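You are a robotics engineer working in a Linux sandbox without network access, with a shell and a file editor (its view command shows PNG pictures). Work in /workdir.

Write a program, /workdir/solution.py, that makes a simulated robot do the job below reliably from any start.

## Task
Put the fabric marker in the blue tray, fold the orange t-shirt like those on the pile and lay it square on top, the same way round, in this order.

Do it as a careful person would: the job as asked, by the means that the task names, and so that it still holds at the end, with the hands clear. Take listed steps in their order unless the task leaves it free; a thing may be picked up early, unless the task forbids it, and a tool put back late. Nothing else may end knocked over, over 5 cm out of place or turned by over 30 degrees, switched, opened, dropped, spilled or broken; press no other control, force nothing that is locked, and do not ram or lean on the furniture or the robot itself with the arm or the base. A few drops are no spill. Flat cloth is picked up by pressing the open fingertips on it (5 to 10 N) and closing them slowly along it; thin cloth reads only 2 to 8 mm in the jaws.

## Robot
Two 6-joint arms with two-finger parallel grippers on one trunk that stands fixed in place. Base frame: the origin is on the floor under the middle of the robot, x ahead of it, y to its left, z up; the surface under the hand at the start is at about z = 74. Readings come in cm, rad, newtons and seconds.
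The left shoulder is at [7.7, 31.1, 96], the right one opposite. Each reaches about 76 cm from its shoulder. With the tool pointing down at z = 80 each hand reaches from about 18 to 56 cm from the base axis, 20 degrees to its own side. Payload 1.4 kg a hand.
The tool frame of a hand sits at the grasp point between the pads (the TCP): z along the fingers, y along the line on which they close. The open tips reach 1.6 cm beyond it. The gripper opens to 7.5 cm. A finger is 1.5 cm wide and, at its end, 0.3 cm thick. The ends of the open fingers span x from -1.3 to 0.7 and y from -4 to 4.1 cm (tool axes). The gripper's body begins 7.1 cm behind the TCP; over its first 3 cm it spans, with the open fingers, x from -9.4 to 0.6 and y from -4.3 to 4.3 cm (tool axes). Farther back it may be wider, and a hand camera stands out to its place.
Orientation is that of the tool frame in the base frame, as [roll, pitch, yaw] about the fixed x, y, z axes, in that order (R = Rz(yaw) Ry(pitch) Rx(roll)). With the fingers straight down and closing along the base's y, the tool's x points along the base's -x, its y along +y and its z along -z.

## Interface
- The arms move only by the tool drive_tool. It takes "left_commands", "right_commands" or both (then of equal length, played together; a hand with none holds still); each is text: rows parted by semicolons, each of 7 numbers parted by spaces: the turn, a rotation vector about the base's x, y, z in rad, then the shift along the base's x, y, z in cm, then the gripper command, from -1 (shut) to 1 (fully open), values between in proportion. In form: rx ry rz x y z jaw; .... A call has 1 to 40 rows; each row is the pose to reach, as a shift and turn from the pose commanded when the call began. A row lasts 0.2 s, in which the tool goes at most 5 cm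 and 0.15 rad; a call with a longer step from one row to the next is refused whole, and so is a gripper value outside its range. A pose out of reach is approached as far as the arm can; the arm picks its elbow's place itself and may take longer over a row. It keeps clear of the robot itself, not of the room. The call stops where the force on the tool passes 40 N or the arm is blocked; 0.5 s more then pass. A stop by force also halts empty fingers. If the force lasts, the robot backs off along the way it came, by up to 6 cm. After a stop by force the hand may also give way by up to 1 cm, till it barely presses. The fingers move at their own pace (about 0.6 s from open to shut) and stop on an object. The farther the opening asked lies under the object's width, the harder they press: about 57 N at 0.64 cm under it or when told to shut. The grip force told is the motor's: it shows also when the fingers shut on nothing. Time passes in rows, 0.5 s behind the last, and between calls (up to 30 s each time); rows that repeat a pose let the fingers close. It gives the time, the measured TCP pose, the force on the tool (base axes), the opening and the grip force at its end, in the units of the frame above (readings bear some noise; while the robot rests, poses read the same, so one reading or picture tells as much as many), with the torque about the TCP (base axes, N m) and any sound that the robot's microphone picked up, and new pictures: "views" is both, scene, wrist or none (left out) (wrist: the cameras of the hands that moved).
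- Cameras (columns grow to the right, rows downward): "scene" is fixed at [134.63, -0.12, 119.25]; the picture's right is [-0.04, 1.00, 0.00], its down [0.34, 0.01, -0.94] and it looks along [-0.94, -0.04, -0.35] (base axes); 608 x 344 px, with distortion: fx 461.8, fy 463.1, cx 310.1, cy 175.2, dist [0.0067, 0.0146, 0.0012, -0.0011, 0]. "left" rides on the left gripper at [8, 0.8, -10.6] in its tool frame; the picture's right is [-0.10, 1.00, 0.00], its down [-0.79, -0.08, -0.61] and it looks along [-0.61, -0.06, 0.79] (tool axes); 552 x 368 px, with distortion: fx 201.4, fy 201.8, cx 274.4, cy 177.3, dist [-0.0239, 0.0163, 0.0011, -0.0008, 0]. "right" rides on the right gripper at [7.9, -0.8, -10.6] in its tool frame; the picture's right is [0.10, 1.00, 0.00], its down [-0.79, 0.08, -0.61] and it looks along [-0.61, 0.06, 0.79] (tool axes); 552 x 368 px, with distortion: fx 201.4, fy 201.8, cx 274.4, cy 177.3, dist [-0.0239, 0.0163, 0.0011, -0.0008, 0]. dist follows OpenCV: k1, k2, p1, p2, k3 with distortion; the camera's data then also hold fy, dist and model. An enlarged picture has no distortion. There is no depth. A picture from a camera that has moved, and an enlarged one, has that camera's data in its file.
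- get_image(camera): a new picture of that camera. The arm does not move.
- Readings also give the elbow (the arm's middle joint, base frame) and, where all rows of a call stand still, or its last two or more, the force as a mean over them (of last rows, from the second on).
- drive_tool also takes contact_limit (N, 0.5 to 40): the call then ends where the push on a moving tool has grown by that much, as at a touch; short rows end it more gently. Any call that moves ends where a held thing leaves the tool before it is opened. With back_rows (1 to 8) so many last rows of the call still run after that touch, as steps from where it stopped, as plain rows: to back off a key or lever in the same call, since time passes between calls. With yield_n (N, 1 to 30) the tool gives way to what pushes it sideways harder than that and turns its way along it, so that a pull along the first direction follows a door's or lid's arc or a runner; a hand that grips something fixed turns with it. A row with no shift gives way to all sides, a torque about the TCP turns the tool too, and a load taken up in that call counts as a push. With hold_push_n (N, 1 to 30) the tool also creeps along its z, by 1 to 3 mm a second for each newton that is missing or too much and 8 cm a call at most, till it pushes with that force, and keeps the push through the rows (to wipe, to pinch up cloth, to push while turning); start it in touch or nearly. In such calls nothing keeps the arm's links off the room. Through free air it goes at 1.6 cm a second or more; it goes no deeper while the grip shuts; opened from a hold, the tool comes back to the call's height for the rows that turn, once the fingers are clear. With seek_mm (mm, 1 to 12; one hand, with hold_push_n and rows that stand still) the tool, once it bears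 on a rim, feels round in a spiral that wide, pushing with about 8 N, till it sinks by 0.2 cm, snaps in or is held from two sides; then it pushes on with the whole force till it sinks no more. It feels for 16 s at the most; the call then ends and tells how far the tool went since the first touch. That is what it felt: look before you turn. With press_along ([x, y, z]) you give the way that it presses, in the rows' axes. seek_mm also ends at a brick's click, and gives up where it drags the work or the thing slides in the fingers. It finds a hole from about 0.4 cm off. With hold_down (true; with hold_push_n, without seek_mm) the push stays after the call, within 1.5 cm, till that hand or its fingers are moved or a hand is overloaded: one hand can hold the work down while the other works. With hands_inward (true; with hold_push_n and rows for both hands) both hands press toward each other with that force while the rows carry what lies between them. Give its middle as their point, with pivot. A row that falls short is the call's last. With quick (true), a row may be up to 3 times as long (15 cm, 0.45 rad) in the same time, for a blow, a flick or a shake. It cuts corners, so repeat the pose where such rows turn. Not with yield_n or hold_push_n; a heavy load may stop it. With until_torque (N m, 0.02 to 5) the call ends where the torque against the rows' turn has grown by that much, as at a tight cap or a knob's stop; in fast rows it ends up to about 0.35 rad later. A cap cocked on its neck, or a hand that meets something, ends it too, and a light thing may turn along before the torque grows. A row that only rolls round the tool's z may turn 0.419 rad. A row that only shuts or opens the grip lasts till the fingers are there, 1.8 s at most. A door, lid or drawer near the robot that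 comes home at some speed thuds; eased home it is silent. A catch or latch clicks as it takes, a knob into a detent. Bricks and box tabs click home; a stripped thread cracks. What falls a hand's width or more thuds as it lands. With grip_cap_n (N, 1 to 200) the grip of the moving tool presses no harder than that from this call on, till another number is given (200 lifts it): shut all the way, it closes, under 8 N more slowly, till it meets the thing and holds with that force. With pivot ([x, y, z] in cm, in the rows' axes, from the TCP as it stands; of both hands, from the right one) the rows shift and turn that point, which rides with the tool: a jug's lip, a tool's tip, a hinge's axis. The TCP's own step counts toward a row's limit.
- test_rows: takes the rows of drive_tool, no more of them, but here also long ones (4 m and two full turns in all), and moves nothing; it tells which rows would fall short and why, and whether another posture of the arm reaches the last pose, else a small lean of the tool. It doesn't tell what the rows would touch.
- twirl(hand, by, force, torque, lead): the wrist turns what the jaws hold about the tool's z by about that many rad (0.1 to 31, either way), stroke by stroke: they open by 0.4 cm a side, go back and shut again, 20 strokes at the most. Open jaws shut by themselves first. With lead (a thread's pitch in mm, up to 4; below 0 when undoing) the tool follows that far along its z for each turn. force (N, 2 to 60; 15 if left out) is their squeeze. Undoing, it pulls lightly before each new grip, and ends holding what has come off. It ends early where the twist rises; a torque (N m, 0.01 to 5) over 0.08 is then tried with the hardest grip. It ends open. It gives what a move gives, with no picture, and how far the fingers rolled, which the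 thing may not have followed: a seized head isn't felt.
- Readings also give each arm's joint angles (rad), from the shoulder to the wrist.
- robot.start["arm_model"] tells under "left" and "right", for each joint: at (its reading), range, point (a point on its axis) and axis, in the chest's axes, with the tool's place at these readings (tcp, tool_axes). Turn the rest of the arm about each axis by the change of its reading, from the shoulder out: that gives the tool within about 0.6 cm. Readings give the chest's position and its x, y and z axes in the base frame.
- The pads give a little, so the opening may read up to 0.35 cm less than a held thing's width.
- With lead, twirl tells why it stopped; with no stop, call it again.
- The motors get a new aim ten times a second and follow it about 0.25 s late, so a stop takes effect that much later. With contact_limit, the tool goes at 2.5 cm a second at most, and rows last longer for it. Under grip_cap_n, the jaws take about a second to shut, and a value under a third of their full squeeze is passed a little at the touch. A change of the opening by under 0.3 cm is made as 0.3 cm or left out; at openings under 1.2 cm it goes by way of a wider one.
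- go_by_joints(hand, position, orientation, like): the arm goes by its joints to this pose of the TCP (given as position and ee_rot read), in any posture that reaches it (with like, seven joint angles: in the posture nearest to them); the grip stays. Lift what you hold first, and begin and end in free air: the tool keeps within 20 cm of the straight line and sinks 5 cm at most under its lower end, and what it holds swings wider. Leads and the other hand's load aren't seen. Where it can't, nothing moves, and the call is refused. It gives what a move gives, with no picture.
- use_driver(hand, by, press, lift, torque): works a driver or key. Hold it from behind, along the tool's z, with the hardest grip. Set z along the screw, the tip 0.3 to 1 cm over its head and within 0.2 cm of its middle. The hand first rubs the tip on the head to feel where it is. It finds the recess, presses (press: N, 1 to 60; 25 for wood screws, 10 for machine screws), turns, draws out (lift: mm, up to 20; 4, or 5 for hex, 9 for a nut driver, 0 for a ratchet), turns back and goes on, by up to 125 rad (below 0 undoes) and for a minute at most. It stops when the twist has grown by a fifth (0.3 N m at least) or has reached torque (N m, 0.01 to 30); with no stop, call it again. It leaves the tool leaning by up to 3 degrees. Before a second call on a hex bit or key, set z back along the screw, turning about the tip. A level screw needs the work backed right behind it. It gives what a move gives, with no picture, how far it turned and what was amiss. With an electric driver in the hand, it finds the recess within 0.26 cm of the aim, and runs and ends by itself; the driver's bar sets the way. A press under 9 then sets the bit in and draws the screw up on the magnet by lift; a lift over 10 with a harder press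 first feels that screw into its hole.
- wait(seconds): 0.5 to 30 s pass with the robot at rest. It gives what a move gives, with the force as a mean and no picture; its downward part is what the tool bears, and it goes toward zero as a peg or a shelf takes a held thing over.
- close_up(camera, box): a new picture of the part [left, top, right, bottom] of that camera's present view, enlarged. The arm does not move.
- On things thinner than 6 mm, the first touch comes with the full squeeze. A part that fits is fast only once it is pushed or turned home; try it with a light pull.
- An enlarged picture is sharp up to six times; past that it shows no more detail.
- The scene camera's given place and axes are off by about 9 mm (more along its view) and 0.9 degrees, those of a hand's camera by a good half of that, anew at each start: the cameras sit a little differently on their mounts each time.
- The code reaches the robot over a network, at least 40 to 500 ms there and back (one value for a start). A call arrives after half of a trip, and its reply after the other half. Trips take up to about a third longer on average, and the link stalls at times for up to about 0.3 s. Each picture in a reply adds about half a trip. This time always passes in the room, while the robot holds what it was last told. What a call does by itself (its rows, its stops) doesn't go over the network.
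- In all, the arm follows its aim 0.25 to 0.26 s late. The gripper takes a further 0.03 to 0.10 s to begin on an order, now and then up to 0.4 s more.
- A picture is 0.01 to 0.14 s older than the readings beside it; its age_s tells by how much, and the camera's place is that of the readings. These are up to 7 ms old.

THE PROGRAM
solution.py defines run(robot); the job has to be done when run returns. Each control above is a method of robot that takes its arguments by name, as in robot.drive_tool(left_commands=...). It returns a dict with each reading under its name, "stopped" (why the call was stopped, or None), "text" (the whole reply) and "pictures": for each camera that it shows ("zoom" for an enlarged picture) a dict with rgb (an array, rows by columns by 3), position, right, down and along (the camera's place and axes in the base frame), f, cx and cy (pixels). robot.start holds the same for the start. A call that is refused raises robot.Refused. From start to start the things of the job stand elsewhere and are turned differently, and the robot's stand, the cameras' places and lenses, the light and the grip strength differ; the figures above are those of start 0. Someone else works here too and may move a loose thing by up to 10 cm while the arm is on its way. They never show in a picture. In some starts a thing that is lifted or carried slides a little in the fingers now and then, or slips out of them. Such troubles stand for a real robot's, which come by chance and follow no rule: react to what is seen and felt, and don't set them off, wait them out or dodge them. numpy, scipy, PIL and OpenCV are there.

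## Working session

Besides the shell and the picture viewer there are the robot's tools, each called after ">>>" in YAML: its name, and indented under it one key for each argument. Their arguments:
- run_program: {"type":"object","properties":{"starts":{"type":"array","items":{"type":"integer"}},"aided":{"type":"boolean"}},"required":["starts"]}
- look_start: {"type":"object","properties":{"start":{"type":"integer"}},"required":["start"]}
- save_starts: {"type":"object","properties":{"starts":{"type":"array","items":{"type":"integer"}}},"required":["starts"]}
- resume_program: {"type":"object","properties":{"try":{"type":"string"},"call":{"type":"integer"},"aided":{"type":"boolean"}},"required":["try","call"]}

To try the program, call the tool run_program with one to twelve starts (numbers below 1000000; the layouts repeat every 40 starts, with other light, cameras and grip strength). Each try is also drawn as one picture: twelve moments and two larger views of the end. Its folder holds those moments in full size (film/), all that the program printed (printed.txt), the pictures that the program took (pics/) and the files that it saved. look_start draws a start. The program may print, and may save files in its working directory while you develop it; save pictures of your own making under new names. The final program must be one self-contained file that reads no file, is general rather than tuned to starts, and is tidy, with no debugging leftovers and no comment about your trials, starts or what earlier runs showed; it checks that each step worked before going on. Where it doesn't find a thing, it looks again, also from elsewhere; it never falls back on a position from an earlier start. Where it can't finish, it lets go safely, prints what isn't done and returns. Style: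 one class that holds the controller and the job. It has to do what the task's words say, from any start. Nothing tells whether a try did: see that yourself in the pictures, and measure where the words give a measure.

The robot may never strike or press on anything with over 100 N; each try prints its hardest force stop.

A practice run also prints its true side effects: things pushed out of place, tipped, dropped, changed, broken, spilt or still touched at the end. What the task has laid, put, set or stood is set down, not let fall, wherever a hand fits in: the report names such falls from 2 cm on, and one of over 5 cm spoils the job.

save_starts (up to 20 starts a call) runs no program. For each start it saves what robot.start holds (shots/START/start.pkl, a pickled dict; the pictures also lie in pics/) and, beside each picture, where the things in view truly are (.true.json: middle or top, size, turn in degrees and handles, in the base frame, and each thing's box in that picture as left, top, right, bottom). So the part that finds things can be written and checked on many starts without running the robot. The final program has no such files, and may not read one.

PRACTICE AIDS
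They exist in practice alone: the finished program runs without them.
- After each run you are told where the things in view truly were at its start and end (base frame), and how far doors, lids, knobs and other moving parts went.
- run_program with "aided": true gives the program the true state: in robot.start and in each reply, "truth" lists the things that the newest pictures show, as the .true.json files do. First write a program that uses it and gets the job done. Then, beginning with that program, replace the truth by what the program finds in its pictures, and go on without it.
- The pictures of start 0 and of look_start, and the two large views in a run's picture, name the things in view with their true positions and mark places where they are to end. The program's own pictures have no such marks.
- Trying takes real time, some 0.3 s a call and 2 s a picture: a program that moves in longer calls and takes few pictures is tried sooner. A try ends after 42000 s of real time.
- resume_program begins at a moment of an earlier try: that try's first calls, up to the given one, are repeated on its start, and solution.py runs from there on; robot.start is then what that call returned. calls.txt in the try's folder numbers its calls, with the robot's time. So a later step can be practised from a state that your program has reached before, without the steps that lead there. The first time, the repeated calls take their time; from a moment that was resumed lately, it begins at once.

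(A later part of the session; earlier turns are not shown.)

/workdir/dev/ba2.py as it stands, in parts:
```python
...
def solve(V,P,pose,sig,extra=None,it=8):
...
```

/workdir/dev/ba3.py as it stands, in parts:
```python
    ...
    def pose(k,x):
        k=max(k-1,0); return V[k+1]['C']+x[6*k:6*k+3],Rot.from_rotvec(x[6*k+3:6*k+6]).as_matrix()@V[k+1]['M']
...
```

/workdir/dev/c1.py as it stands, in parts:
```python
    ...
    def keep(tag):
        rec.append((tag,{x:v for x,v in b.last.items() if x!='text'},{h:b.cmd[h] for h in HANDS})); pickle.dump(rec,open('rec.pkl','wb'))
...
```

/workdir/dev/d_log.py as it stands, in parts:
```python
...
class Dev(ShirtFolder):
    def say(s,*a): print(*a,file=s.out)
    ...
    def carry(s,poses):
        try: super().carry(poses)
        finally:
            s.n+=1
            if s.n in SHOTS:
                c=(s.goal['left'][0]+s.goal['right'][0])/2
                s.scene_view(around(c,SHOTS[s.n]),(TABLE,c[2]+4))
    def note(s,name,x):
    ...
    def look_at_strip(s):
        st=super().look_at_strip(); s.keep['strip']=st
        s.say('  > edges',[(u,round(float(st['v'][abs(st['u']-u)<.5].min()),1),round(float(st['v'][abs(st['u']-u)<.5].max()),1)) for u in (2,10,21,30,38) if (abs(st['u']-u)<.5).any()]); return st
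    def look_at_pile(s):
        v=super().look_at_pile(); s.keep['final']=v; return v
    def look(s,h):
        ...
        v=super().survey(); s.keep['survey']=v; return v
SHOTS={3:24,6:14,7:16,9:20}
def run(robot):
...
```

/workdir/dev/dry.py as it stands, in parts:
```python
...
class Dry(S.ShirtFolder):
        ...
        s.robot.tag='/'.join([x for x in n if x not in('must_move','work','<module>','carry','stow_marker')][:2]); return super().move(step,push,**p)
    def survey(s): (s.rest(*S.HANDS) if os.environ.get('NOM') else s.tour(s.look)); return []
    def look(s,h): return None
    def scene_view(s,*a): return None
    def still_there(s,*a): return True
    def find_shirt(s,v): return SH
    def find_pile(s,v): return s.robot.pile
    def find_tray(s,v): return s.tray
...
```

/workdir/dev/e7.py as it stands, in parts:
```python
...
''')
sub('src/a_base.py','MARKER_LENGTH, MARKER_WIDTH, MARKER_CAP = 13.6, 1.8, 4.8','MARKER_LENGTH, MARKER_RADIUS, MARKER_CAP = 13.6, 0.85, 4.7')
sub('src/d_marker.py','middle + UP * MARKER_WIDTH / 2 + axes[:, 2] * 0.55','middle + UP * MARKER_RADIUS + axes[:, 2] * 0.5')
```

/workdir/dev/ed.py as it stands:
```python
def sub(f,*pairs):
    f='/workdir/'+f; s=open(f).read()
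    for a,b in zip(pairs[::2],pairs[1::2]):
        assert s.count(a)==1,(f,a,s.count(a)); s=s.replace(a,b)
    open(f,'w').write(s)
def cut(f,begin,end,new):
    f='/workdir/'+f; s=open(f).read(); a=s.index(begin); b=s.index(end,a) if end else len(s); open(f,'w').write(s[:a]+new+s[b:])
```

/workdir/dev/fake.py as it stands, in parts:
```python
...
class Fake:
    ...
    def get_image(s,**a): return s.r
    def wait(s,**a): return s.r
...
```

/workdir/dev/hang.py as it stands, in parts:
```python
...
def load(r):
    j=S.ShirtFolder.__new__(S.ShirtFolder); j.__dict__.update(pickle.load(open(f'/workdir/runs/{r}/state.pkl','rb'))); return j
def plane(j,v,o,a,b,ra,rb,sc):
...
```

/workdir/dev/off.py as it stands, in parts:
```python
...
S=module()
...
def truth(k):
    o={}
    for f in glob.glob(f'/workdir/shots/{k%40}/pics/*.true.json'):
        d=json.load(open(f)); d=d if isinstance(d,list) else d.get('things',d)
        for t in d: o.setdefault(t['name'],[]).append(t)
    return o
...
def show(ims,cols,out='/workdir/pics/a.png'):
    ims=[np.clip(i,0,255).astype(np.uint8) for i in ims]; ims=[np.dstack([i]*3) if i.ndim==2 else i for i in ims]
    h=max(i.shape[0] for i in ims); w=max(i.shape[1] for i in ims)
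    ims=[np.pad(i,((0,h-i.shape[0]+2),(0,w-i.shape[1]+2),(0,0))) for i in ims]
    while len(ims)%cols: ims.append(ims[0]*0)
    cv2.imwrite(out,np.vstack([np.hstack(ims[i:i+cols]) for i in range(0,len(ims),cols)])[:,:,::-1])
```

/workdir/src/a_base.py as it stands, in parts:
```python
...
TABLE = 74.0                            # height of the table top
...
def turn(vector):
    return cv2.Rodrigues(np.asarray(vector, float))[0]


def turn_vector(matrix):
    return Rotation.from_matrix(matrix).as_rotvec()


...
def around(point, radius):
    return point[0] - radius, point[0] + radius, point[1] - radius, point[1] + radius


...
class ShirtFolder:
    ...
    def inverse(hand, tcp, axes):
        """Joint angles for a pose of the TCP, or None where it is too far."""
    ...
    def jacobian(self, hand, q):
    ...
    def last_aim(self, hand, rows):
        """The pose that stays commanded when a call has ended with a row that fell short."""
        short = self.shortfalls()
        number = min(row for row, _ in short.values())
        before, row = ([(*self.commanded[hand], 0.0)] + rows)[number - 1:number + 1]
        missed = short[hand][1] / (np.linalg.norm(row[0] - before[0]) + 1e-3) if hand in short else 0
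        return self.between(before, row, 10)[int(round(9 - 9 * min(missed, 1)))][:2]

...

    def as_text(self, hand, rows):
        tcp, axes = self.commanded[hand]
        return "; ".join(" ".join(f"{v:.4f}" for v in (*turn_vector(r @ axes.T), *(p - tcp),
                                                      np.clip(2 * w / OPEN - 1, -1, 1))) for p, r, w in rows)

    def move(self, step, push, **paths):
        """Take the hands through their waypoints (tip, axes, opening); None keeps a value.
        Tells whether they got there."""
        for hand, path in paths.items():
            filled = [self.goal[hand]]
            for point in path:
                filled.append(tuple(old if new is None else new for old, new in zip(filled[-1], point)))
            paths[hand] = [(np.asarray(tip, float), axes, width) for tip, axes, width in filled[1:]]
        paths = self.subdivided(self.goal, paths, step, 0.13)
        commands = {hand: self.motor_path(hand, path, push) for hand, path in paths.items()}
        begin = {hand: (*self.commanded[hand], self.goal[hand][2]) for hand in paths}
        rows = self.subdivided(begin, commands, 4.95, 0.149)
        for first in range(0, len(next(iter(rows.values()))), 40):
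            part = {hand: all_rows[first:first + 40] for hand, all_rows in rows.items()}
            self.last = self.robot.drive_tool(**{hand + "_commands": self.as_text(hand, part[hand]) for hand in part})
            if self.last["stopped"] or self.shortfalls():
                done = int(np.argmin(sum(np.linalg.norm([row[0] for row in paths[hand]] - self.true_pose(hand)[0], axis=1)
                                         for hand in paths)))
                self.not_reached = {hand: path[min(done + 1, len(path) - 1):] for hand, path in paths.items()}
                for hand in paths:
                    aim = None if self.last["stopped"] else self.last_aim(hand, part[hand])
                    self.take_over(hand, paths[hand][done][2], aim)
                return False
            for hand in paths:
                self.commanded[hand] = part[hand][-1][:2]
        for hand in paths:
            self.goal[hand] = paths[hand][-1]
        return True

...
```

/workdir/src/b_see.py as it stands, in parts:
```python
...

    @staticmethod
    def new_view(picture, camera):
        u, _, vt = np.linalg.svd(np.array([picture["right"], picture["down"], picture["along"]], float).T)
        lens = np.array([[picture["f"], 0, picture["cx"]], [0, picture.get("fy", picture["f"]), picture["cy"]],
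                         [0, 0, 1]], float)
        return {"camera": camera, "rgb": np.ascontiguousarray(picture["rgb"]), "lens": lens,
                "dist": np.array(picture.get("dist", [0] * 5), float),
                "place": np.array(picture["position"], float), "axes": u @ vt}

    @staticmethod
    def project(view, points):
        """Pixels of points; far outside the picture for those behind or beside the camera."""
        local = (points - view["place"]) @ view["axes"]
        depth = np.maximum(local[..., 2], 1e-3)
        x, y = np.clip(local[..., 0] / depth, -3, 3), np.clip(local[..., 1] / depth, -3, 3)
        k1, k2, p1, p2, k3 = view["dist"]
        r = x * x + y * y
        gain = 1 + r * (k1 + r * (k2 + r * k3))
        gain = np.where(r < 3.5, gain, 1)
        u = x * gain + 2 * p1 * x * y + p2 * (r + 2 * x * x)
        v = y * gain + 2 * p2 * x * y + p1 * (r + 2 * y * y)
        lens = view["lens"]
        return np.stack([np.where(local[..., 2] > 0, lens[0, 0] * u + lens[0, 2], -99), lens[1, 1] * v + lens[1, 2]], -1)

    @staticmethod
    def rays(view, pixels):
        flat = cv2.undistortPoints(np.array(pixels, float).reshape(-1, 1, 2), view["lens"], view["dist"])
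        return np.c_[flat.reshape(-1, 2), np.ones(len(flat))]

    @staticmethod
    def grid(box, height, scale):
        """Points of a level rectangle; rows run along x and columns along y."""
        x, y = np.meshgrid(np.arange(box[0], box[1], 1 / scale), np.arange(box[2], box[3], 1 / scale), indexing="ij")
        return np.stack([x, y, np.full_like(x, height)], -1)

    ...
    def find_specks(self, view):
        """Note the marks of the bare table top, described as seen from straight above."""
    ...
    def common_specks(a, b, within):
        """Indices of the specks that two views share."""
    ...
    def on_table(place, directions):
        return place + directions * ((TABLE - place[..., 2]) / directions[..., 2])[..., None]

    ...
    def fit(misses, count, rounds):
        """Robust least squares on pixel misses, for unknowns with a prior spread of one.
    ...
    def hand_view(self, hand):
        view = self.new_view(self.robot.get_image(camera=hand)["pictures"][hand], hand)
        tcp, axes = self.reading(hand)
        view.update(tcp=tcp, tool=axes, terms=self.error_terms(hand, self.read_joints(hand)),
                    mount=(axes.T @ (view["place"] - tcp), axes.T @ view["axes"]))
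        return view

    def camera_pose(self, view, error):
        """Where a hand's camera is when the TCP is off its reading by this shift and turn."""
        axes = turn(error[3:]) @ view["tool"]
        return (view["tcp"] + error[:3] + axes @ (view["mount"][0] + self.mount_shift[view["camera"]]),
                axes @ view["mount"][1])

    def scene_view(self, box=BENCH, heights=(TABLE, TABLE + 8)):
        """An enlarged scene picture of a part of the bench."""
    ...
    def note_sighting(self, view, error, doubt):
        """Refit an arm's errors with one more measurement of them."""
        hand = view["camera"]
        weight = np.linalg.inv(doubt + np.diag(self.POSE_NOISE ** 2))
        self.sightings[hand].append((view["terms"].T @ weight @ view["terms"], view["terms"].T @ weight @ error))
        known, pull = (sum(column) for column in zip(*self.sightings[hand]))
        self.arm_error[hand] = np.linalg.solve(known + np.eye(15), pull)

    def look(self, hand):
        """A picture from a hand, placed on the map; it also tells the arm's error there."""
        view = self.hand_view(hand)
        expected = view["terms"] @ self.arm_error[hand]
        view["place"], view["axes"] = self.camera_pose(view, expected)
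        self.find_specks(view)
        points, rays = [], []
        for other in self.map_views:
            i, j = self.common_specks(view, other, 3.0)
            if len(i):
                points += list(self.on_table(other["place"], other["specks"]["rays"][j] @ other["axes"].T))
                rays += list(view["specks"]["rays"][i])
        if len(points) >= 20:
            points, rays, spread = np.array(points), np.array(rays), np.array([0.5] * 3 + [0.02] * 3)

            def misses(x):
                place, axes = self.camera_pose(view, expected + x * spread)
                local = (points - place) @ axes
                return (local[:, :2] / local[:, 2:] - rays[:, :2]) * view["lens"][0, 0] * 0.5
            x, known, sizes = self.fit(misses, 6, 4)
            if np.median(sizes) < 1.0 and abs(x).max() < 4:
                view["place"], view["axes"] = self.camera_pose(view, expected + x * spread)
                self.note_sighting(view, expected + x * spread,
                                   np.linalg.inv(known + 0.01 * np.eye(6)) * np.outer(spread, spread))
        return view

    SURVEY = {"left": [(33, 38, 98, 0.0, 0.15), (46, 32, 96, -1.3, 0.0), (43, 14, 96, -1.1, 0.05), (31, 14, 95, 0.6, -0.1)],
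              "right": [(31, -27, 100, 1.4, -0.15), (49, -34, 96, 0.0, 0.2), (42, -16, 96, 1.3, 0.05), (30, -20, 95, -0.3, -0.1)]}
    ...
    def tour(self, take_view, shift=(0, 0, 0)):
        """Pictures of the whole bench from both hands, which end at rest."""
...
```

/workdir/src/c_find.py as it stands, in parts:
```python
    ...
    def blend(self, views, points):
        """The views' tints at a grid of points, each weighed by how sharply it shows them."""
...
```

View /workdir/pics/a.png

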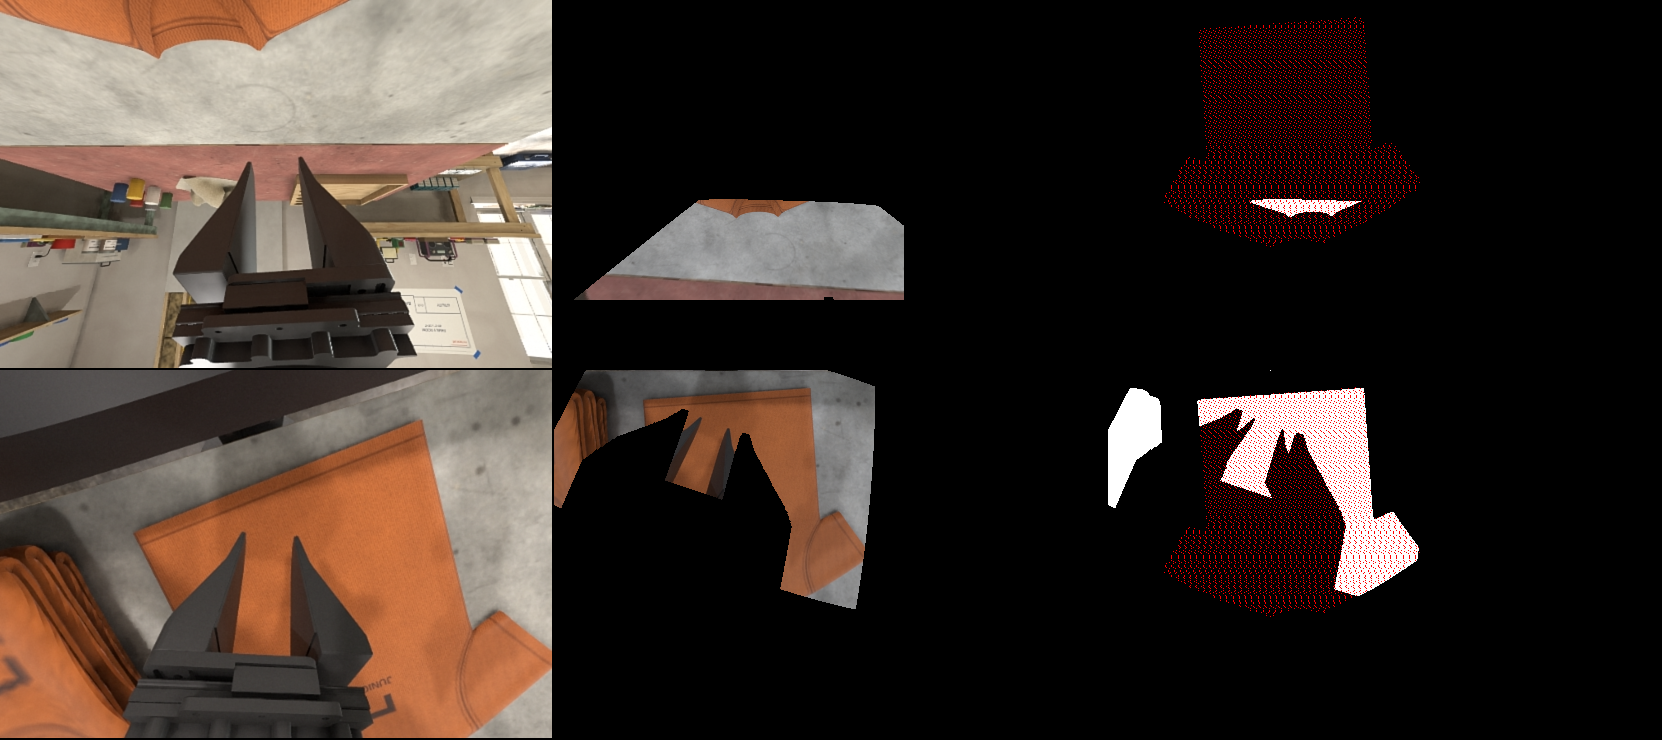

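```bash
cd /workdir; grep -E "^(fold_sides|rest)" runs/019_start15/out.txt | sed -e 's/real=[0-9]* //' | cut -c1-170 | head -12; cd dev; cat > m10.py <<'E'
from hang import *
for r in('019_start15','019_start8'):
  j=load(r); L=j.keep['looks']; print(j.arm_error['left'],j.mount_shift)
  for n,v in enumerate(L):
    if v['camera']=='left' and v['tcp'][0]>55 and v['tcp'][1]<14 and v['tcp'][2]<92:
        p0,a0=j.camera_pose(v,np.zeros(6)); print(n,v['tcp'],v['tool'][:,2],'cam',p0,v['place'],np.degrees(S.turn_vector(v['axes']@a0.T)),v['mount'][0],(v['terms']@j.arm_error['left']),len(v['specks']['xy']))
E
python3 m10.py; ls ../runs/019_start15/pics | head -50 | tr '\n' ' '
```

```text
rest:591 t=17.3 | l [27. 45.3 98.9] d[ 0. 0.3 -0.1] a0 w7.50 Fz-2 | r [ 27. -45. 98.9] d[ 0. 0. -0.1] a0 w7.50 Fz-1
fold_sides:1017 t=83.1 | l [61. 10.7 83.5] d[ 0. -0.1 0.1] a1 w3.22 Fz-0 | r [26. -2.8 83.1] d[-0.1 -0.2 0.1] a1 w3.24 Fz0
rest:591 t=104.9 | l [27. 45.1 99. ] d[-0. 0.1 -0. ] a4 w7.50 Fz-0 | r [ 27.2 -45.3 99. ] d[ 0.2 -0.3 -0. ] a2 w7.50 Fz-0
fold_sides:1017 t=111.0 | l [61.4 10.7 83.9] d[ 0.4 -0.2 0.5] a2 w3.20 Fz1 | r [25.9 -2.7 83. ] d[-0.3 -0.1 -0. ] a1 w3.22 Fz0
rest:591 t=132.7 | l [27. 45.2 99. ] d[-0. 0.2 0. ] a4 w7.50 Fz0 | r [ 27.1 -45. 98.9] d[ 0.1 -0. -0.1] a2 w7.50 Fz-1
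fold_sides:1017 t=138.6 | l [61.1 10.6 84.4] d[ 0.2 -0.2 1. ] a2 w3.15 Fz1 | r [26. -2.7 83. ] d[-0.2 -0.1 -0. ] a0 w3.22 Fz-0
rest:591 t=160.4 | l [27. 45.1 98.9] d[ 0. 0.1 -0.1] a3 w7.50 Fz1 | r [ 27.1 -45.1 98.9] d[ 0.1 -0.1 -0.1] a2 w7.47 Fz-1
fold_sides:1026 t=168.8 | l [60.6 10.9 75.7] d[-0.4 0. -0.7] a21 w7.50 Fz-0 | r [22.4 8.4 77.1] d[-0.1 0.3 0.1] a1 w7.47 Fz0
fold_sides:1032 t=178.4 | l [59.5 11.4 77.1] d[-1.5 0.6 -1.9] a1 w0.32 Fz-1 | r [22.3 5.5 78.9] d[-0.3 -0.2 -0.3] a0 w0.28 Fz-1
fold_sides:1047 t=182.0 | l [ 51.7 22.9 108. ] d[-0.7 0. -1.2] a17 w0.30 Fz-1 | r [ 22.7 -2. 109.2] d[ 0.2 0.2 -0. ] a37 w0.25 Fz-1
fold_sides:1049 t=185.2 | l [64.6 7.4 91.6] d[-0.8 0. 0. ] a28 w0.30 Fz-0 | r [ 35.7 -17.5 91.4] d[ 0.1 0.3 -0.2] a7 w0.25 Fz-0
fold_sides:1050 t=188.8 | l [52.2 22.1 74.9] d[-0.4 -0.4 -0.4] a1 w0.30 Fz1 | r [23.1 -2.2 75.5] d[0.3 0.3 0.2] a1 w0.23 Fz1
[ 0.58 -0.78 -0.23 -1.5   0.4  -2.21  0.84  0.18 -0.45 -1.31  0.58 -0.28 -0.78  0.24  0.34] {'left': array([-0.07, -0.11,  0.66]), 'right': array([0.04, 0.14, 0.96])}
4 [59.32 11.04 83.96] [ 0.39  0.02 -0.92] cam [48.3  11.93 90.23] [48.69 10.56 90.23] [-2.9  -4.83  6.75] [  7.8    0.73 -10.73] [ 0.94 -0.31  0.96 -0.05 -0.08  0.12] 246
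16 [59.65 10.97 84.31] [ 0.41  0.02 -0.91] cam [48.45 11.83 90.27] [48.89 10.45 90.31] [-3.   -4.78  6.74] [  7.87   0.66 -10.68] [ 0.93 -0.3   1.   -0.05 -0.08  0.12] 266
28 [59.44 10.89 84.8 ] [ 0.41  0.01 -0.91] cam [48.33 11.82 90.91] [48.75 10.46 90.94] [-2.99 -4.76  6.74] [  7.73   0.72 -10.78] [ 0.92 -0.31  1.   -0.05 -0.08  0.12] 277
[ 0.07  0.47 -0.17  0.48  0.    1.08  1.47  0.57 -1.45  0.05  0.04  0.07  0.06 -0.19  0.21] {'left': array([-0.38, -0.35, -0.3 ]), 'right': array([-0.37, -0.05,  0.25])}
6 [59.16  9.93 84.92] [ 0.46  0.02 -0.89] cam [47.35  9.21 91.14] [46.44  9.92 91.34] [ 2.24  1.85 -2.7 ] [  7.95   0.8  -10.7 ] [-1.    0.38 -0.08  0.03  0.03 -0.05] 332
000_left.json 000_left.png 000_right.json 000_right.png 000_scene.json 000_scene.png 002_left.json 002_left.png 003_right.json 003_right.png 006_left.json 006_left.png 007_right.json 007_right.png 009_left.json 009_left.png 010_right.json 010_right.png 013_left.json 013_left.png 014_right.json 014_right.png 016_left.json 016_left.png 017_right.json 017_right.png 018_zoom.json 018_zoom.png 019_zoom.json 019_zoom.png 022_left.json 022_left.png 034_left.json 034_left.png 036_zoom.json 036_zoom.png 037_zoom.json 037_zoom.png 040_right.json 040_right.png 048_zoom.json 048_zoom.png 053_right.json 053_right.png 055_zoom.json 055_zoom.png 056_zoom.json 056_zoom.png 059_left.json 059_left.png 
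```

```bash
cd /workdir/dev; cat > m11.py <<'E'
from hang import *
from off import show
ims=[]
for r,n in(('019_start15',4),('019_start8',6),('019_start0',4),('019_start7',4)):
  j=load(r); L=j.keep['looks']; M=j.keep['survey']; v=L[n]
  for o in M: j.find_specks(o)
  for w in(3,6,12):
    P,Rr=[],[]
    for o in M:
        a,b=j.common_specks(v,o,w)
        if len(a): P+=list(j.on_table(o['place'],o['specks']['rays'][b]@o['axes'].T)); Rr+=list(v['specks']['rays'][a])
    print(r,w,len(P),end=' ')
    if len(P)>15:
        P,Rr=np.array(P),np.array(Rr); rv=cv2.Rodrigues(v['axes'].T)[0]; tv=(-v['axes'].T@v['place'])[:,None].copy()
        ok,rv,tv=cv2.solvePnP(P,Rr[:,:2].copy(),np.eye(3),None,rv,tv,True); A=cv2.Rodrigues(rv)[0].T
        print('shift',-A@tv.ravel()-v['place'],'turn',np.degrees(S.turn_vector(A@v['axes'].T)),P.min(0),P.max(0),end='')
    print()
  ims.append(v['rgb'])
  ims.append(np.clip(j.blend(M,j.grid((40,100,-45,45),74.,6.))[0]*150,0,255))
show(ims,2)
E
python3 m11.py
```

```text
Traceback (most recent call last):
  File "/workdir/dev/m11.py", line 6, in <module>
    for o in M: j.find_specks(o)
                ~~~~~~~~~~~~~^^^
  File "S", line 392, in find_specks
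AttributeError: 'ShirtFolder' object has no attribute 'sift'. Did you mean: 'shirt'?
```

View /workdir/pics/a.png

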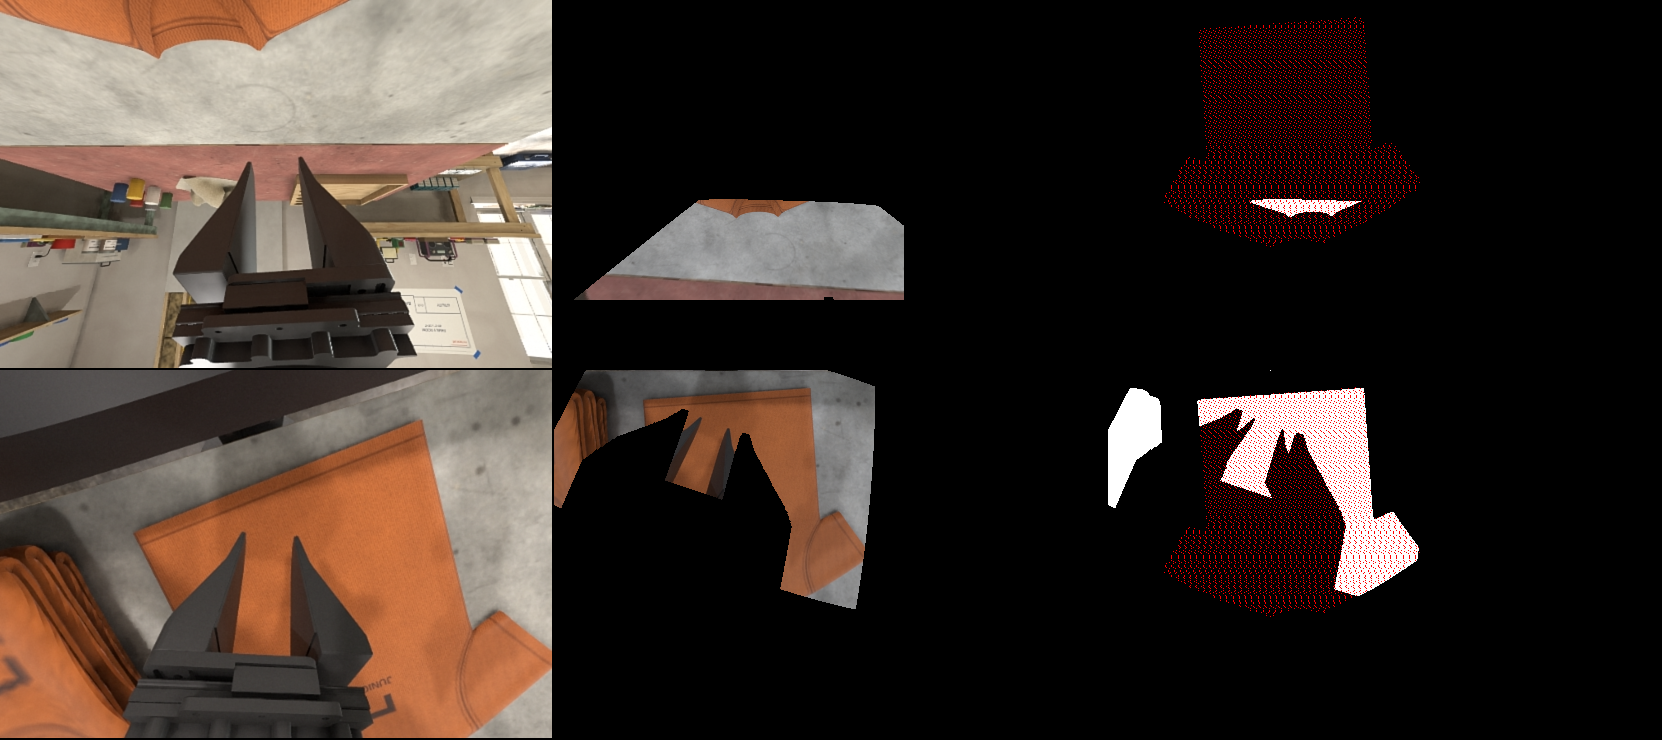

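```bash
cd /workdir/dev; sed -i "s/'rb'))); return j/'rb'))); j.sift=cv2.SIFT_create(contrastThreshold=0.012,edgeThreshold=8); return j/" hang.py; sed -i 's/^show(ims,2)/show(ims[:4],2)/' m11.py; python3 m11.py
```

```text
019_start15 3 0 
019_start15 6 0 
019_start15 12 103 shift [ 1.49 -0.72  2.69] turn [-2.18 -5.66  0.07] [ 65.94 -15.35  74.  ] [75.17 31.92 74.  ]
019_start8 3 420 shift [0.02 0.02 0.02] turn [-0.    0.04 -0.02] [ 60.15 -21.11  74.  ] [74.41 45.02 74.  ]
019_start8 6 419 shift [0.02 0.01 0.02] turn [-0.    0.06 -0.01] [ 60.15 -21.11  74.  ] [74.41 45.02 74.  ]
019_start8 12 420 shift [-0.01  0.03 -0.01] turn [-0.02 -0.03 -0.03] [ 59.08 -21.1   74.  ] [74.97 45.02 74.  ]
019_start0 3 375 shift [ 0.01  0.01 -0.03] turn [-0.   -0.03 -0.02] [ 59.81 -19.83  74.  ] [74.12 40.74 74.  ]
019_start0 6 377 shift [ 0.    0.03 -0.02] turn [-0.02 -0.04 -0.05] [ 59.81 -19.83  74.  ] [74.12 40.74 74.  ]
019_start0 12 375 shift [ 0.01  0.04 -0.02] turn [-0.03 -0.03 -0.06] [ 59.81 -19.83  74.  ] [74.12 40.74 74.  ]
019_start7 3 90 shift [ 0.02 -0.19 -0.  ] turn [ 0.16 -0.01  0.41] [ 59.04 -13.44  74.  ] [72.3  22.37 74.  ]
019_start7 6 91 shift [ 0.05 -0.15 -0.  ] turn [0.09 0.04 0.36] [ 59.04 -13.44  74.  ] [72.3  22.37 74.  ]
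019_start7 12 90 shift [ 0.04 -0.19  0.03] turn [0.14 0.09 0.42] [ 59.04 -13.44  74.  ] [72.3  22.37 74.  ]
```

View /workdir/pics/a.png

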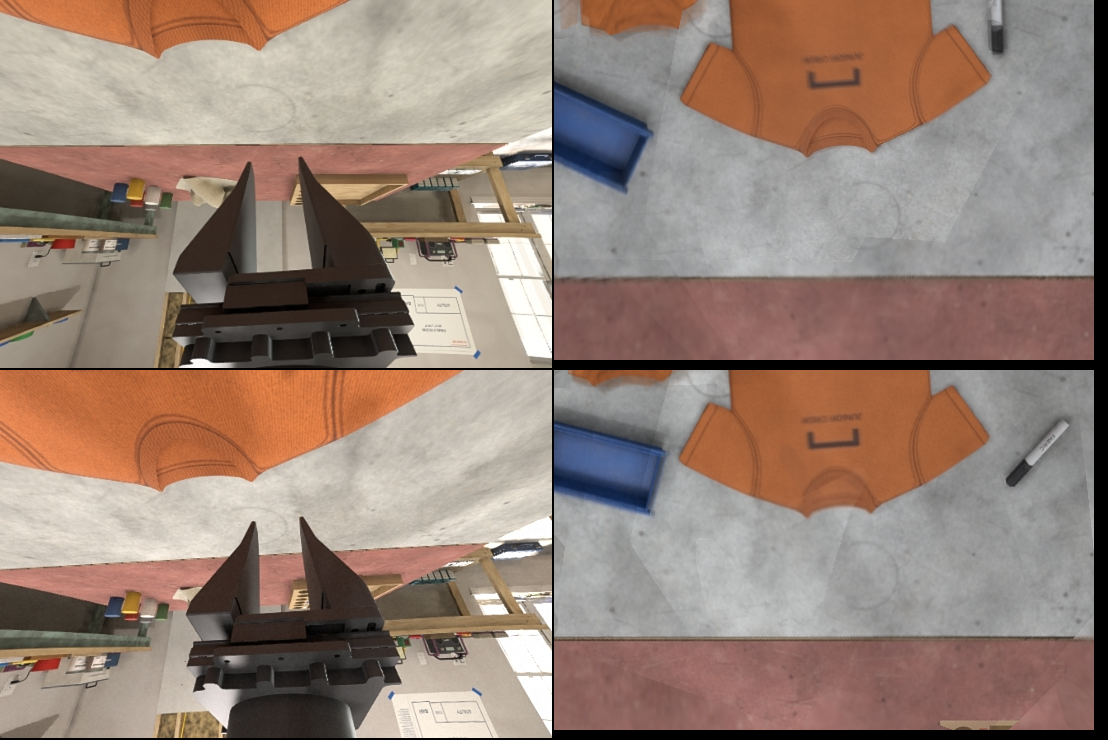

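```bash
cd /workdir/dev; cat > m12.py <<'E'
from hang import *
r=sys.argv[1]
j=load(r); L=j.keep['looks']; M=j.keep['survey']
for o in M: j.find_specks(o)
for n,v in enumerate([m for m in M if m['camera']!='scene']+L):
    if v['camera']!=sys.argv[2]: continue
    P,Rr=[],[]
    for o in M:
        if o is v: continue
        a,b=j.common_specks(v,o,12)
        if len(a): P+=list(j.on_table(o['place'],o['specks']['rays'][b]@o['axes'].T)); Rr+=list(v['specks']['rays'][a])
    print(n-10,len(P),'q',j.inverse(v['camera'],v['tcp'],v['tool']),end=' ')
    if len(P)>15:
        P,Rr=np.array(P),np.array(Rr); rv=cv2.Rodrigues(v['axes'].T)[0]; tv=(-v['axes'].T@v['place'])[:,None].copy()
        ok,rv,tv=cv2.solvePnP(P,Rr[:,:2].copy(),np.eye(3),None,rv,tv,True); A=cv2.Rodrigues(rv)[0].T; pl=-A@tv.ravel()
        T=A@v['mount'][1].T; tcp=pl-T@(v['mount'][0]+j.mount_shift[v['camera']]); e=np.r_[tcp-v['tcp'],S.turn_vector(T@v['tool'].T)]
        l=(P-pl)@A; res=np.median(np.linalg.norm(l[:,:2]/l[:,2:]-Rr[:,:2],axis=1))*200
        d=e-v['terms']@j.arm_error[v['camera']]; J=j.jacobian(v['camera'],j.inverse(v['camera'],v['tcp'],v['tool']))
        print('res %.2f'%res,'miss',d[:3],np.degrees(d[3:]).round(1),'dq',np.degrees(np.linalg.solve(J,d)).round(1),end='')
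    print()
E
python3 m12.py 019_start15 left
```

```text
-10 502 q [ 0.27  0.06  1.69  1.25 -0.04  0.27] res 0.29 miss [-0.04 -0.08  0.1 ] [-0.1 -0.  -0.2] dq [-0.1 -0.1 -0.2  0.3 -0.1  0.1]
-8 633 q [-0.05  0.55  1.13  1.44 -0.    1.24] res 0.36 miss [-0.16 -0.1  -0.01] [-0.  -0.5  0.2] dq [-0.2 -0.9  1.5 -1.   0.  -0.3]
-6 358 q [-0.46  0.62  1.01  1.45 -0.04  0.64] res 0.31 miss [-0.16 -0.09 -0.04] [ 0.7 -0.3  0.2] dq [-0.5 -0.3  0.7 -0.4  0.8 -0.7]
-4 633 q [-0.4   0.22  1.66  1.32 -0.08 -0.99] res 0.33 miss [-0.1  -0.01 -0.06] [ 0.2 -0.1 -0.2] dq [-0.2 -0.2  0.3 -0.1  0.2  0. ]
-2 470 q [0.58 0.12 1.6  1.42 0.01 0.27] res 0.29 miss [ 0.05  0.13 -0.02] [-0.6 -0.3 -0.1] dq [ 0.5  0.3 -0.3  0.1 -0.6  0.6]
0 347 q [-0.03  0.64  1.57  1.01 -0.03  0.05] res 0.38 miss [-0.05 -0.    0.02] [ 0.2 -0.   0.1] dq [-0.1 -0.1  0.2 -0.1  0.2 -0.2]
1 366 q [-0.04 -0.04  2.2   1.05 -0.02 -1.12] res 0.29 miss [0.02 0.16 0.1 ] [-0.5 -0.2  0.2] dq [ 0.7 -0.3  0.1 -0.  -0.5  0.6]
4 103 q [-0.37  1.21  0.5   1.06  0.16 -0.28] res 0.58 miss [ 1.95 -0.91  3.87] [-2.6 -5.6 -0. ] dq [-0.  -0.5 -6.7  1.1 -0.4 -0.2]
6 618 q [ 0.26  0.09  1.69  1.31 -0.07  0.37] res 0.26 miss [-1.   -0.33 -0.98] [-0.6  2.4 -0.1] dq [-0.1 -0.1  2.6 -0.1 -0.  -0. ]
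8 680 q [-0.07  0.52  1.2   1.43 -0.01  1.34] res 0.32 miss [-0.14 -0.09 -0.02] [ 0.  -0.4  0.2] dq [-0.1 -0.8  1.3 -0.9  0.  -0.3]
10 414 q [-0.47  0.61  1.05  1.45 -0.05  0.75] res 0.32 miss [-0.09 -0.1  -0.04] [ 0.6 -0.3  0.2] dq [-0.4 -0.1  0.3 -0.3  0.7 -0.6]
12 827 q [-0.39  0.26  1.63  1.39 -0.11 -0.86] res 0.28 miss [-0.03 -0.01 -0.05] [ 0.2 -0.1 -0.2] dq [-0.2 -0.   0.1 -0.1  0.2  0. ]
14 637 q [ 0.54  0.08  1.65  1.43 -0.02  0.36] res 0.30 miss [0.09 0.04 0.  ] [-0.6 -0.3 -0.1] dq [ 0.3  0.3 -0.3  0.1 -0.6  0.4]
16 212 q [-0.37  1.18  0.54  1.02  0.16 -0.28] res 0.53 miss [ 1.22 -0.59  2.7 ] [-1.9 -4.2 -0. ] dq [-0.  -2.6 -0.1 -1.9 -0.2 -0.1]
18 687 q [ 0.26  0.09  1.68  1.32 -0.07  0.37] res 0.25 miss [-0.1  -0.02  0.  ] [-0.1  0.  -0.1] dq [ 0.  -0.2  0.2  0.  -0.1  0.2]
20 665 q [-0.07  0.53  1.19  1.43 -0.02  1.34] res 0.33 miss [-0.14 -0.08 -0.04] [ 0.  -0.5  0.2] dq [-0.2 -0.9  1.4 -1.   0.1 -0.3]
22 381 q [-0.47  0.6   1.07  1.44 -0.05  0.75] res 0.32 miss [-0.17 -0.09 -0.01] [ 0.6 -0.4  0.2] dq [-0.5 -0.4  0.7 -0.4  0.8 -0.7]
24 813 q [-0.39  0.26  1.63  1.38 -0.11 -0.87] res 0.29 miss [-0.04 -0.02 -0.01] [ 0.2 -0.1 -0.2] dq [-0.2 -0.   0.   0.   0.2 -0. ]
26 646 q [ 0.55  0.08  1.64  1.43 -0.02  0.36] res 0.29 miss [ 0.07  0.07 -0.01] [-0.6 -0.3 -0.1] dq [ 0.4  0.3 -0.3  0.1 -0.7  0.5]
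28 211 q [-0.37  1.17  0.55  1.03  0.16 -0.28] res 0.52 miss [ 1.23 -0.54  2.66] [-1.9 -3.8 -0.1] dq [ 0.1 -1.6 -2.  -0.6 -0.4 -0. ]
30 668 q [ 0.26  0.09  1.69  1.31 -0.07  0.37] res 0.27 miss [-0.06 -0.07 -0.01] [-0.2  0.1 -0.1] dq [-0.  -0.   0.1  0.1 -0.1  0.1]
32 665 q [-0.07  0.52  1.2   1.43 -0.01  1.35] res 0.34 miss [-0.12 -0.1  -0.03] [ 0.  -0.5  0.2] dq [-0.2 -0.8  1.3 -0.9  0.1 -0.3]
34 362 q [-0.47  0.6   1.06  1.44 -0.05  0.75] res 0.33 miss [-0.18 -0.13 -0.01] [ 0.7 -0.4  0.3] dq [-0.6 -0.3  0.6 -0.4  0.8 -0.8]
36 817 q [-0.39  0.26  1.63  1.38 -0.11 -0.87] res 0.29 miss [-0.01 -0.02 -0.05] [ 0.2 -0.  -0.2] dq [-0.2  0.1  0.  -0.   0.2 -0. ]
38 645 q [ 0.55  0.09  1.64  1.43 -0.02  0.37] res 0.26 miss [0.05 0.05 0.01] [-0.6 -0.3 -0.1] dq [ 0.4  0.2 -0.3  0.1 -0.6  0.5]
40 352 q [-0.54  0.09  1.75  1.22 -0.06  0.28] res 0.34 miss [-0.15 -0.06  0.03] [ 0.5 -0.2  0.2] dq [-0.6 -0.1  0.1  0.1  0.6 -0.7]
```

```bash
cd /workdir/dev; cat ../runs/019_start15/pics/059_left.json | tr -d ' \n' | cut -c1-400; echo; sed -n 55,66p ../runs/019_start15/calls.txt | tr '\n' ';'; echo; cat > m13.py <<'E'
from hang import *
import glob,os
for d in sorted(sum((glob.glob(f'/workdir/runs/{a}*') for a in sys.argv[1:]),[])):
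  r=os.path.basename(d)
  if not os.path.exists(d+'/state.pkl'): continue
  j=load(r); L=j.keep.get('looks',[]); M=j.keep['survey']
  for o in M: j.find_specks(o)
  s=r+' '
  for n,v in enumerate([m for m in M if m['camera']!='scene']+L[:14]):
    P,Rr=[],[]
    for o in M:
        if o is v: continue
        a,b=j.common_specks(v,o,9)
        if len(a): P+=list(j.on_table(o['place'],o['specks']['rays'][b]@o['axes'].T)); Rr+=list(v['specks']['rays'][a])
    if len(P)>25:
        P,Rr=np.array(P),np.array(Rr); rv=cv2.Rodrigues(v['axes'].T)[0]; tv=(-v['axes'].T@v['place'])[:,None].copy()
        ok,rv,tv=cv2.solvePnP(P,Rr[:,:2].copy(),np.eye(3),None,rv,tv,True); A=cv2.Rodrigues(rv)[0].T; pl=-A@tv.ravel()
        T=A@v['mount'][1].T; tcp=pl-T@(v['mount'][0]+j.mount_shift[v['camera']]); e=np.r_[tcp-v['tcp'],S.turn_vector(T@v['tool'].T)]
        d=e-v['terms']@j.arm_error[v['camera']]; J=j.jacobian(v['camera'],j.inverse(v['camera'],v['tcp'],v['tool']))
        s+='.' if np.linalg.norm(d[:3])<.6 else '[%d%s n%d %s dq%s]'%(n-10,v['camera'][0],len(P),d[:3].round(1),np.degrees(np.linalg.solve(J,d)).round(0).astype(int))
    else: s+='?'
  print(' '.join(s.split()))
E
python3 m13.py 019 016
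```

```text
{"position":[47.98,12.03,90.81],"right":[0.1374,0.9872,0.0804],"down":[0.4729,-0.1367,0.8704],"along":[0.8703,-0.0817,-0.4856],"f":201.4,"cx":274.4,"cy":177.3,"fy":201.8,"dist":[-0.0239,0.0163,0.0011,-0.0008,0],"model":"radial","age_s":0.043}

55 93.1 s get_image;56 96.5 s drive_tool;57 96.7 s get_image;58 97.3 s get_image;59 101.2 s drive_tool;60 101.4 s get_image;61 101.9 s get_image;62 104.9 s drive_tool;63 105.1 s get_image;64 105.7 s get_image;65 106.2 s close_up;66 106.5 s close_up;
016_start0 ............[2r n156 [ 0.2 0. -0.7] dq[ 0 2 -2 1 -1 0]]...
016_start1 ............[2l n131 [-0.5 -0.2 -0.5] dq[ 0 -1 2 -1 0 0]].......[10r n170 [-0.4 0.8 0. ] dq[ 3 0 1 0 -2 3]]..
016_start10 ..............[4r n182 [ 0.2 -0.1 -0.6] dq[ 0 1 -2 1 -1 0]]...
016_start11 ............[2r n256 [ 0.2 -0.1 -0.7] dq[ 0 2 -1 1 -1 0]][3r n40 [ 0.4 -0.6 0.2] dq[-1 2 -4 3 1 -1]]..
016_start2 ............[2r n27 [ 0.7 0.1 -0.6] dq[-1 3 -4 2 1 -1]][3r n70 [ 0.3 0. -0.6] dq[ 0 2 -2 1 -1 -1]]?..
016_start3 ............
016_start4 ............[2r n84 [ 0. -0.2 -0.6] dq[ 0 1 -1 1 -1 0]]?.......
016_start5 ...............[5r n331 [-0.8 0.4 0.6] dq[ 2 -3 2 -1 -2 4]].....
016_start6 ............[2r n168 [ 0.2 -0. -0.6] dq[ 0 1 -1 1 -1 0]]...
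016_start7 ...[-7r n69 [-0.5 0.1 -0.4] dq[ 0 -2 5 -3 0 0]]......?..?..
016_start8 ............[2r n80 [ 0.3 0.1 -0.7] dq[ 0 2 -3 2 -1 0]]...
016_start9 .[-9r n354 [-0.3 0.6 0.4] dq[ 2 0 -1 1 0 2]]..........[2r n231 [ 0.2 -0.1 -0.8] dq[ 0 2 -1 1 -1 0]]?.......
019_start0 ............[2r n134 [ 0.3 -0. -0.7] dq[ 0 2 -2 1 -1 0]].......
019_start12 ..............?
019_start13 .............[3r n30 [-0.1 0.2 -0.6] dq[ 0 2 -2 2 -1 0]]..[6r n82 [-0.5 0.7 -0.2] dq[ 1 -4 8 -6 0 2]]......
019_start14 .........[-1r n83 [ 0.1 -0.6 -0.1] dq[-1 1 -1 0 1 -1]]..?[3r n43 [ 0. -0.4 -1.1] dq[ 0 0 2 -1 -1 0]]?
019_start15 ..............[4l n98 [ 1.9 -0.9 3.8] dq[ 0 -1 -5 0 0 0]].[6l n626 [-1. -0.3 -1. ] dq[0 0 3 0 0 0]].......
019_start16 .[-9r n193 [ 0.1 -0. 0.6] dq[ 0 0 -2 2 0 -1]].....[-3r n112 [ 0.2 -0.1 1.1] dq[ 0 1 -4 3 0 -1]]............
019_start17 ....................
019_start18 ............[2r n28 [ 0.2 -1.3 1. ] dq[ -1 7 -16 13 1 -1]]??[5r n50 [-2.9 -0.3 -0.4] dq[ -2 -13 27 -16 1 1]][6r n241 [-1.3 0.1 -0.4] dq[-1 -7 15 -6 0 0]].......
019_start19 ..................[8l n143 [-0.6 0.2 0.1] dq[ 0 -2 2 0 0 0]]...
019_start20 ...............[5r n99 [ 0.6 -0.3 0.9] dq[ 0 1 -4 5 -1 -1]]....
019_start7 ..........?..?..?.[8r n47 [-0.1 -0.7 -0.1] dq[-2 -1 0 -1 1 -2]].
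019_start8 ....[-6l n130 [ 0.3 0.7 -0.8] dq[ 1 -2 5 -4 0 2]].........[4r n81 [ 0.4 0. -0.8] dq[ 0 2 -2 1 -1 0]]..[7r n96 [-0.6 0.2 0.3] dq[ 1 -2 2 -1 -1 3]]..[10r n224 [0.3 0.8 3.2] dq[ 2 6 -12 10 0 3]].
```

```bash
cd /workdir/dev; cat > e10.py <<'E'
from ed import *
cut('src/a_base.py','''    @staticmethod
    def between(''','    def as_text(','''    @staticmethod
    def between(a, b, parts):
        spin = turn_vector(b[1] @ a[1].T)
        return [(a[0] + (b[0] - a[0]) * t, turn(spin * t) @ a[1], a[2] + (b[2] - a[2]) * t) for t in parts]

    def row_size(self, hand, a, b, step, angle, joint_angle):
        """The way between two poses, in rows of at most this step, turn and turn of a joint."""
        size = max(np.linalg.norm(b[0] - a[0]) / step, np.linalg.norm(turn_vector(b[1] @ a[1].T)) / angle)
        joints = [self.inverse(hand, *pose[:2]) for pose in (a, b)] if joint_angle else [None]
        return size if any(q is None for q in joints) else max(size, abs(joints[1] - joints[0]).max() / joint_angle)

    def subdivided(self, begin, paths, step, angle, joint_angle=None):
        """The hands' paths in step with each other, in rows within these limits. With a limit for
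        the joints, they also start and end gently."""
        length = max(len(path) for path in paths.values())
        rows, now = {hand: [] for hand in paths}, dict(begin)
        for i in range(length):
            then = {hand: path[min(i, len(path) - 1)] for hand, path in paths.items()}
            size = max(self.row_size(hand, now[hand], then[hand], step, angle, joint_angle) for hand in paths)
            count = max(1, int(np.ceil(size - 1e-6)))
            parts = list(range(1, count + 1))
            if joint_angle and size > 0.45:
                parts += [0.35] * (i == 0) + [count - 0.45, count - 0.13] * (i == length - 1)
            for hand in paths:
                rows[hand] += self.between(now[hand], then[hand], np.sort(parts) / count)
            now = then
        return rows

''')
sub('src/a_base.py','return self.between(before, row, 10)[int(round(9 - 9 * min(missed, 1)))][:2]','return self.between(before, row, [max(1 - missed, 0.1)])[0][:2]',
'rows = self.subdivided(begin, commands, 4.95, 0.149)','rows = self.subdivided(begin, commands, 4.95, 0.149, 0.22)')
cut('src/b_see.py','    def look(self','    SURVEY =','''    def sight(self, view):
        """Place a hand's view on the map. Gives the arm's error there and the doubt in it, or None."""
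        expected = view["terms"] @ self.arm_error[view["camera"]]
        view["place"], view["axes"] = self.camera_pose(view, expected)
        self.find_specks(view)
        points, rays = [], []
        for other in self.map_views:
            i, j = self.common_specks(view, other, 6.0)
            if len(i):
                points += list(self.on_table(other["place"], other["specks"]["rays"][j] @ other["axes"].T))
                rays += list(view["specks"]["rays"][i])
        if len(points) < 20:
            return None
        points, rays, spread = np.array(points), np.array(rays), np.array([0.5] * 3 + [0.02] * 3)

        def misses(x):
            place, axes = self.camera_pose(view, expected + x * spread)
            local = (points - place) @ axes
            return (local[:, :2] / local[:, 2:] - rays[:, :2]) * view["lens"][0, 0] * 0.5
        x, known, sizes = self.fit(misses, 6, 4)
        if np.median(sizes) > 1.0:
            return None
        view["place"], view["axes"] = self.camera_pose(view, expected + x * spread)
        view["surprise"] = np.linalg.norm((x * spread)[:3])
        return expected + x * spread, np.linalg.inv(known + 0.01 * np.eye(6)) * np.outer(spread, spread)

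    def look(self, hand):
        """A picture from a hand, placed on the map; it also refines the arm's errors. An arm that
        is seen far off may still be swaying, and is given time."""
        view = self.hand_view(hand)
        sighting = self.sight(view)
        if sighting and view["surprise"] > 0.9:
            self.last = self.robot.wait(seconds=1.0)
            view = self.hand_view(hand)
            sighting = self.sight(view)
        if sighting and view["surprise"] < 2.0:
            self.note_sighting(view, *sighting)
        return view

''')
E
python3 e10.py
python3 - <<'E'
import re
f='/workdir/dev/d_log.py'; s=open(f).read()
s=s.replace("s.scene_view(around(c,SHOTS[s.n]),(TABLE,c[2]+4))","s.keep.setdefault('shots',{})[s.n]=s.scene_view(around(c,SHOTS[s.n]),(TABLE,c[2]+4))")
s=s.replace("SHOTS={3:24,6:14,7:16,9:20}","SHOTS={2:24,3:24,6:14}")
s=s.replace("st=super().look_at_strip(); s.keep['strip']=st","st=super().look_at_strip(); s.keep['strip']=st; s.keep['stripviews']=s.keep['looks'][-2:]; s.truth('strip')")
s=s.replace("v=super().look_at_pile(); s.keep['final']=v; return v","v=super().look_at_pile(); s.keep['final']=v; s.truth('final'); return v\n    def truth(s,name):\n        if 'truth' in s.robot.start:\n            s.keep['truth '+name]=s.robot.get_image(camera='scene')['truth']\n    def sight(s,v):\n        r=super().sight(v); s.say('  > sight',v['camera'],r and '%.1f'%v['surprise']); return r")
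open(f,'w').write(s)
f='/workdir/dev/dry.py'; s=open(f).read()
s=s.replace("def find_pile(s,v)","def find_pile(s,v,b=None)").replace("def look(s,h): return None","def look(s,h): return 1").replace("def scene_view(s,*a): return None","def scene_view(s,*a): return 1").replace("s.tour(s.look)); return []","s.tour(s.look)); return [1]")
open(f,'w').write(s)
E
cat > var.py <<'E'
VAR={k:[dict(taut1=1.0),dict(taut1=1.7),dict(taut1=1.0,hem=0.9,pl=0.5),dict(taut1=1.7,hem=0.9,line=-1.2,inset=3.0)][k%4] for k in range(40)}
E
time python3 dry.py
```

```text
arms press/pinch (2.4, 9, (0, [22.9, 5.8, 73.1], [-0.48, 0.1, -0.87]))
beam fold_onto_pile l (0.7, 8, (13, [18.9, -28.5, 81.2], [-0.04, -0.65, -0.76]))
beam fold_onto_pile r (1.7, 7, (12, [19.5, -44.9, 81.5], [-0.03, 0.2, -0.98]))
beam fold_sides r (0.6, 7, (0, [24.0, -0.6, 74.0], [0.0, -0.24, -0.97]))
beam let_go/fold_onto_pile l (1.0, 7, (13, [19.5, -32.3, 82.9], [-0.11, -0.69, -0.71]))
beam let_go/fold_sides r (1.1, 7, (0, [23.3, -0.5, 74.4], [-0.01, -0.25, -0.97]))
beam pinch/fold_sides r (1.8, 8, (0, [21.3, 7.0, 71.7], [-0.37, 0.13, -0.92]))
beam press/pinch r (1.3, 8, (0, [21.3, 6.8, 70.9], [-0.37, 0.11, -0.92]))
realbeam fold_onto_pile l (1.0, 8, (13, [18.9, -28.5, 81.2], [-0.04, -0.65, -0.76]))
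realbeam fold_onto_pile r (1.6, 7, (12, [19.5, -44.9, 81.5], [-0.03, 0.2, -0.98]))
realbeam let_go/fold_onto_pile l (1.0, 7, (13, [19.5, -32.3, 82.9], [-0.11, -0.69, -0.71]))
realbeam let_go/fold_onto_pile r (1.8, 7, (12, [20.7, -45.1, 82.2], [-0.02, 0.2, -0.98]))
realbeam press/pinch r (1.9, 6, (0, [21.2, 5.6, 71.4], [-0.4, 0.14, -0.91]))
real	2m53.987s
user	2m53.222s
sys	0m0.241s
```

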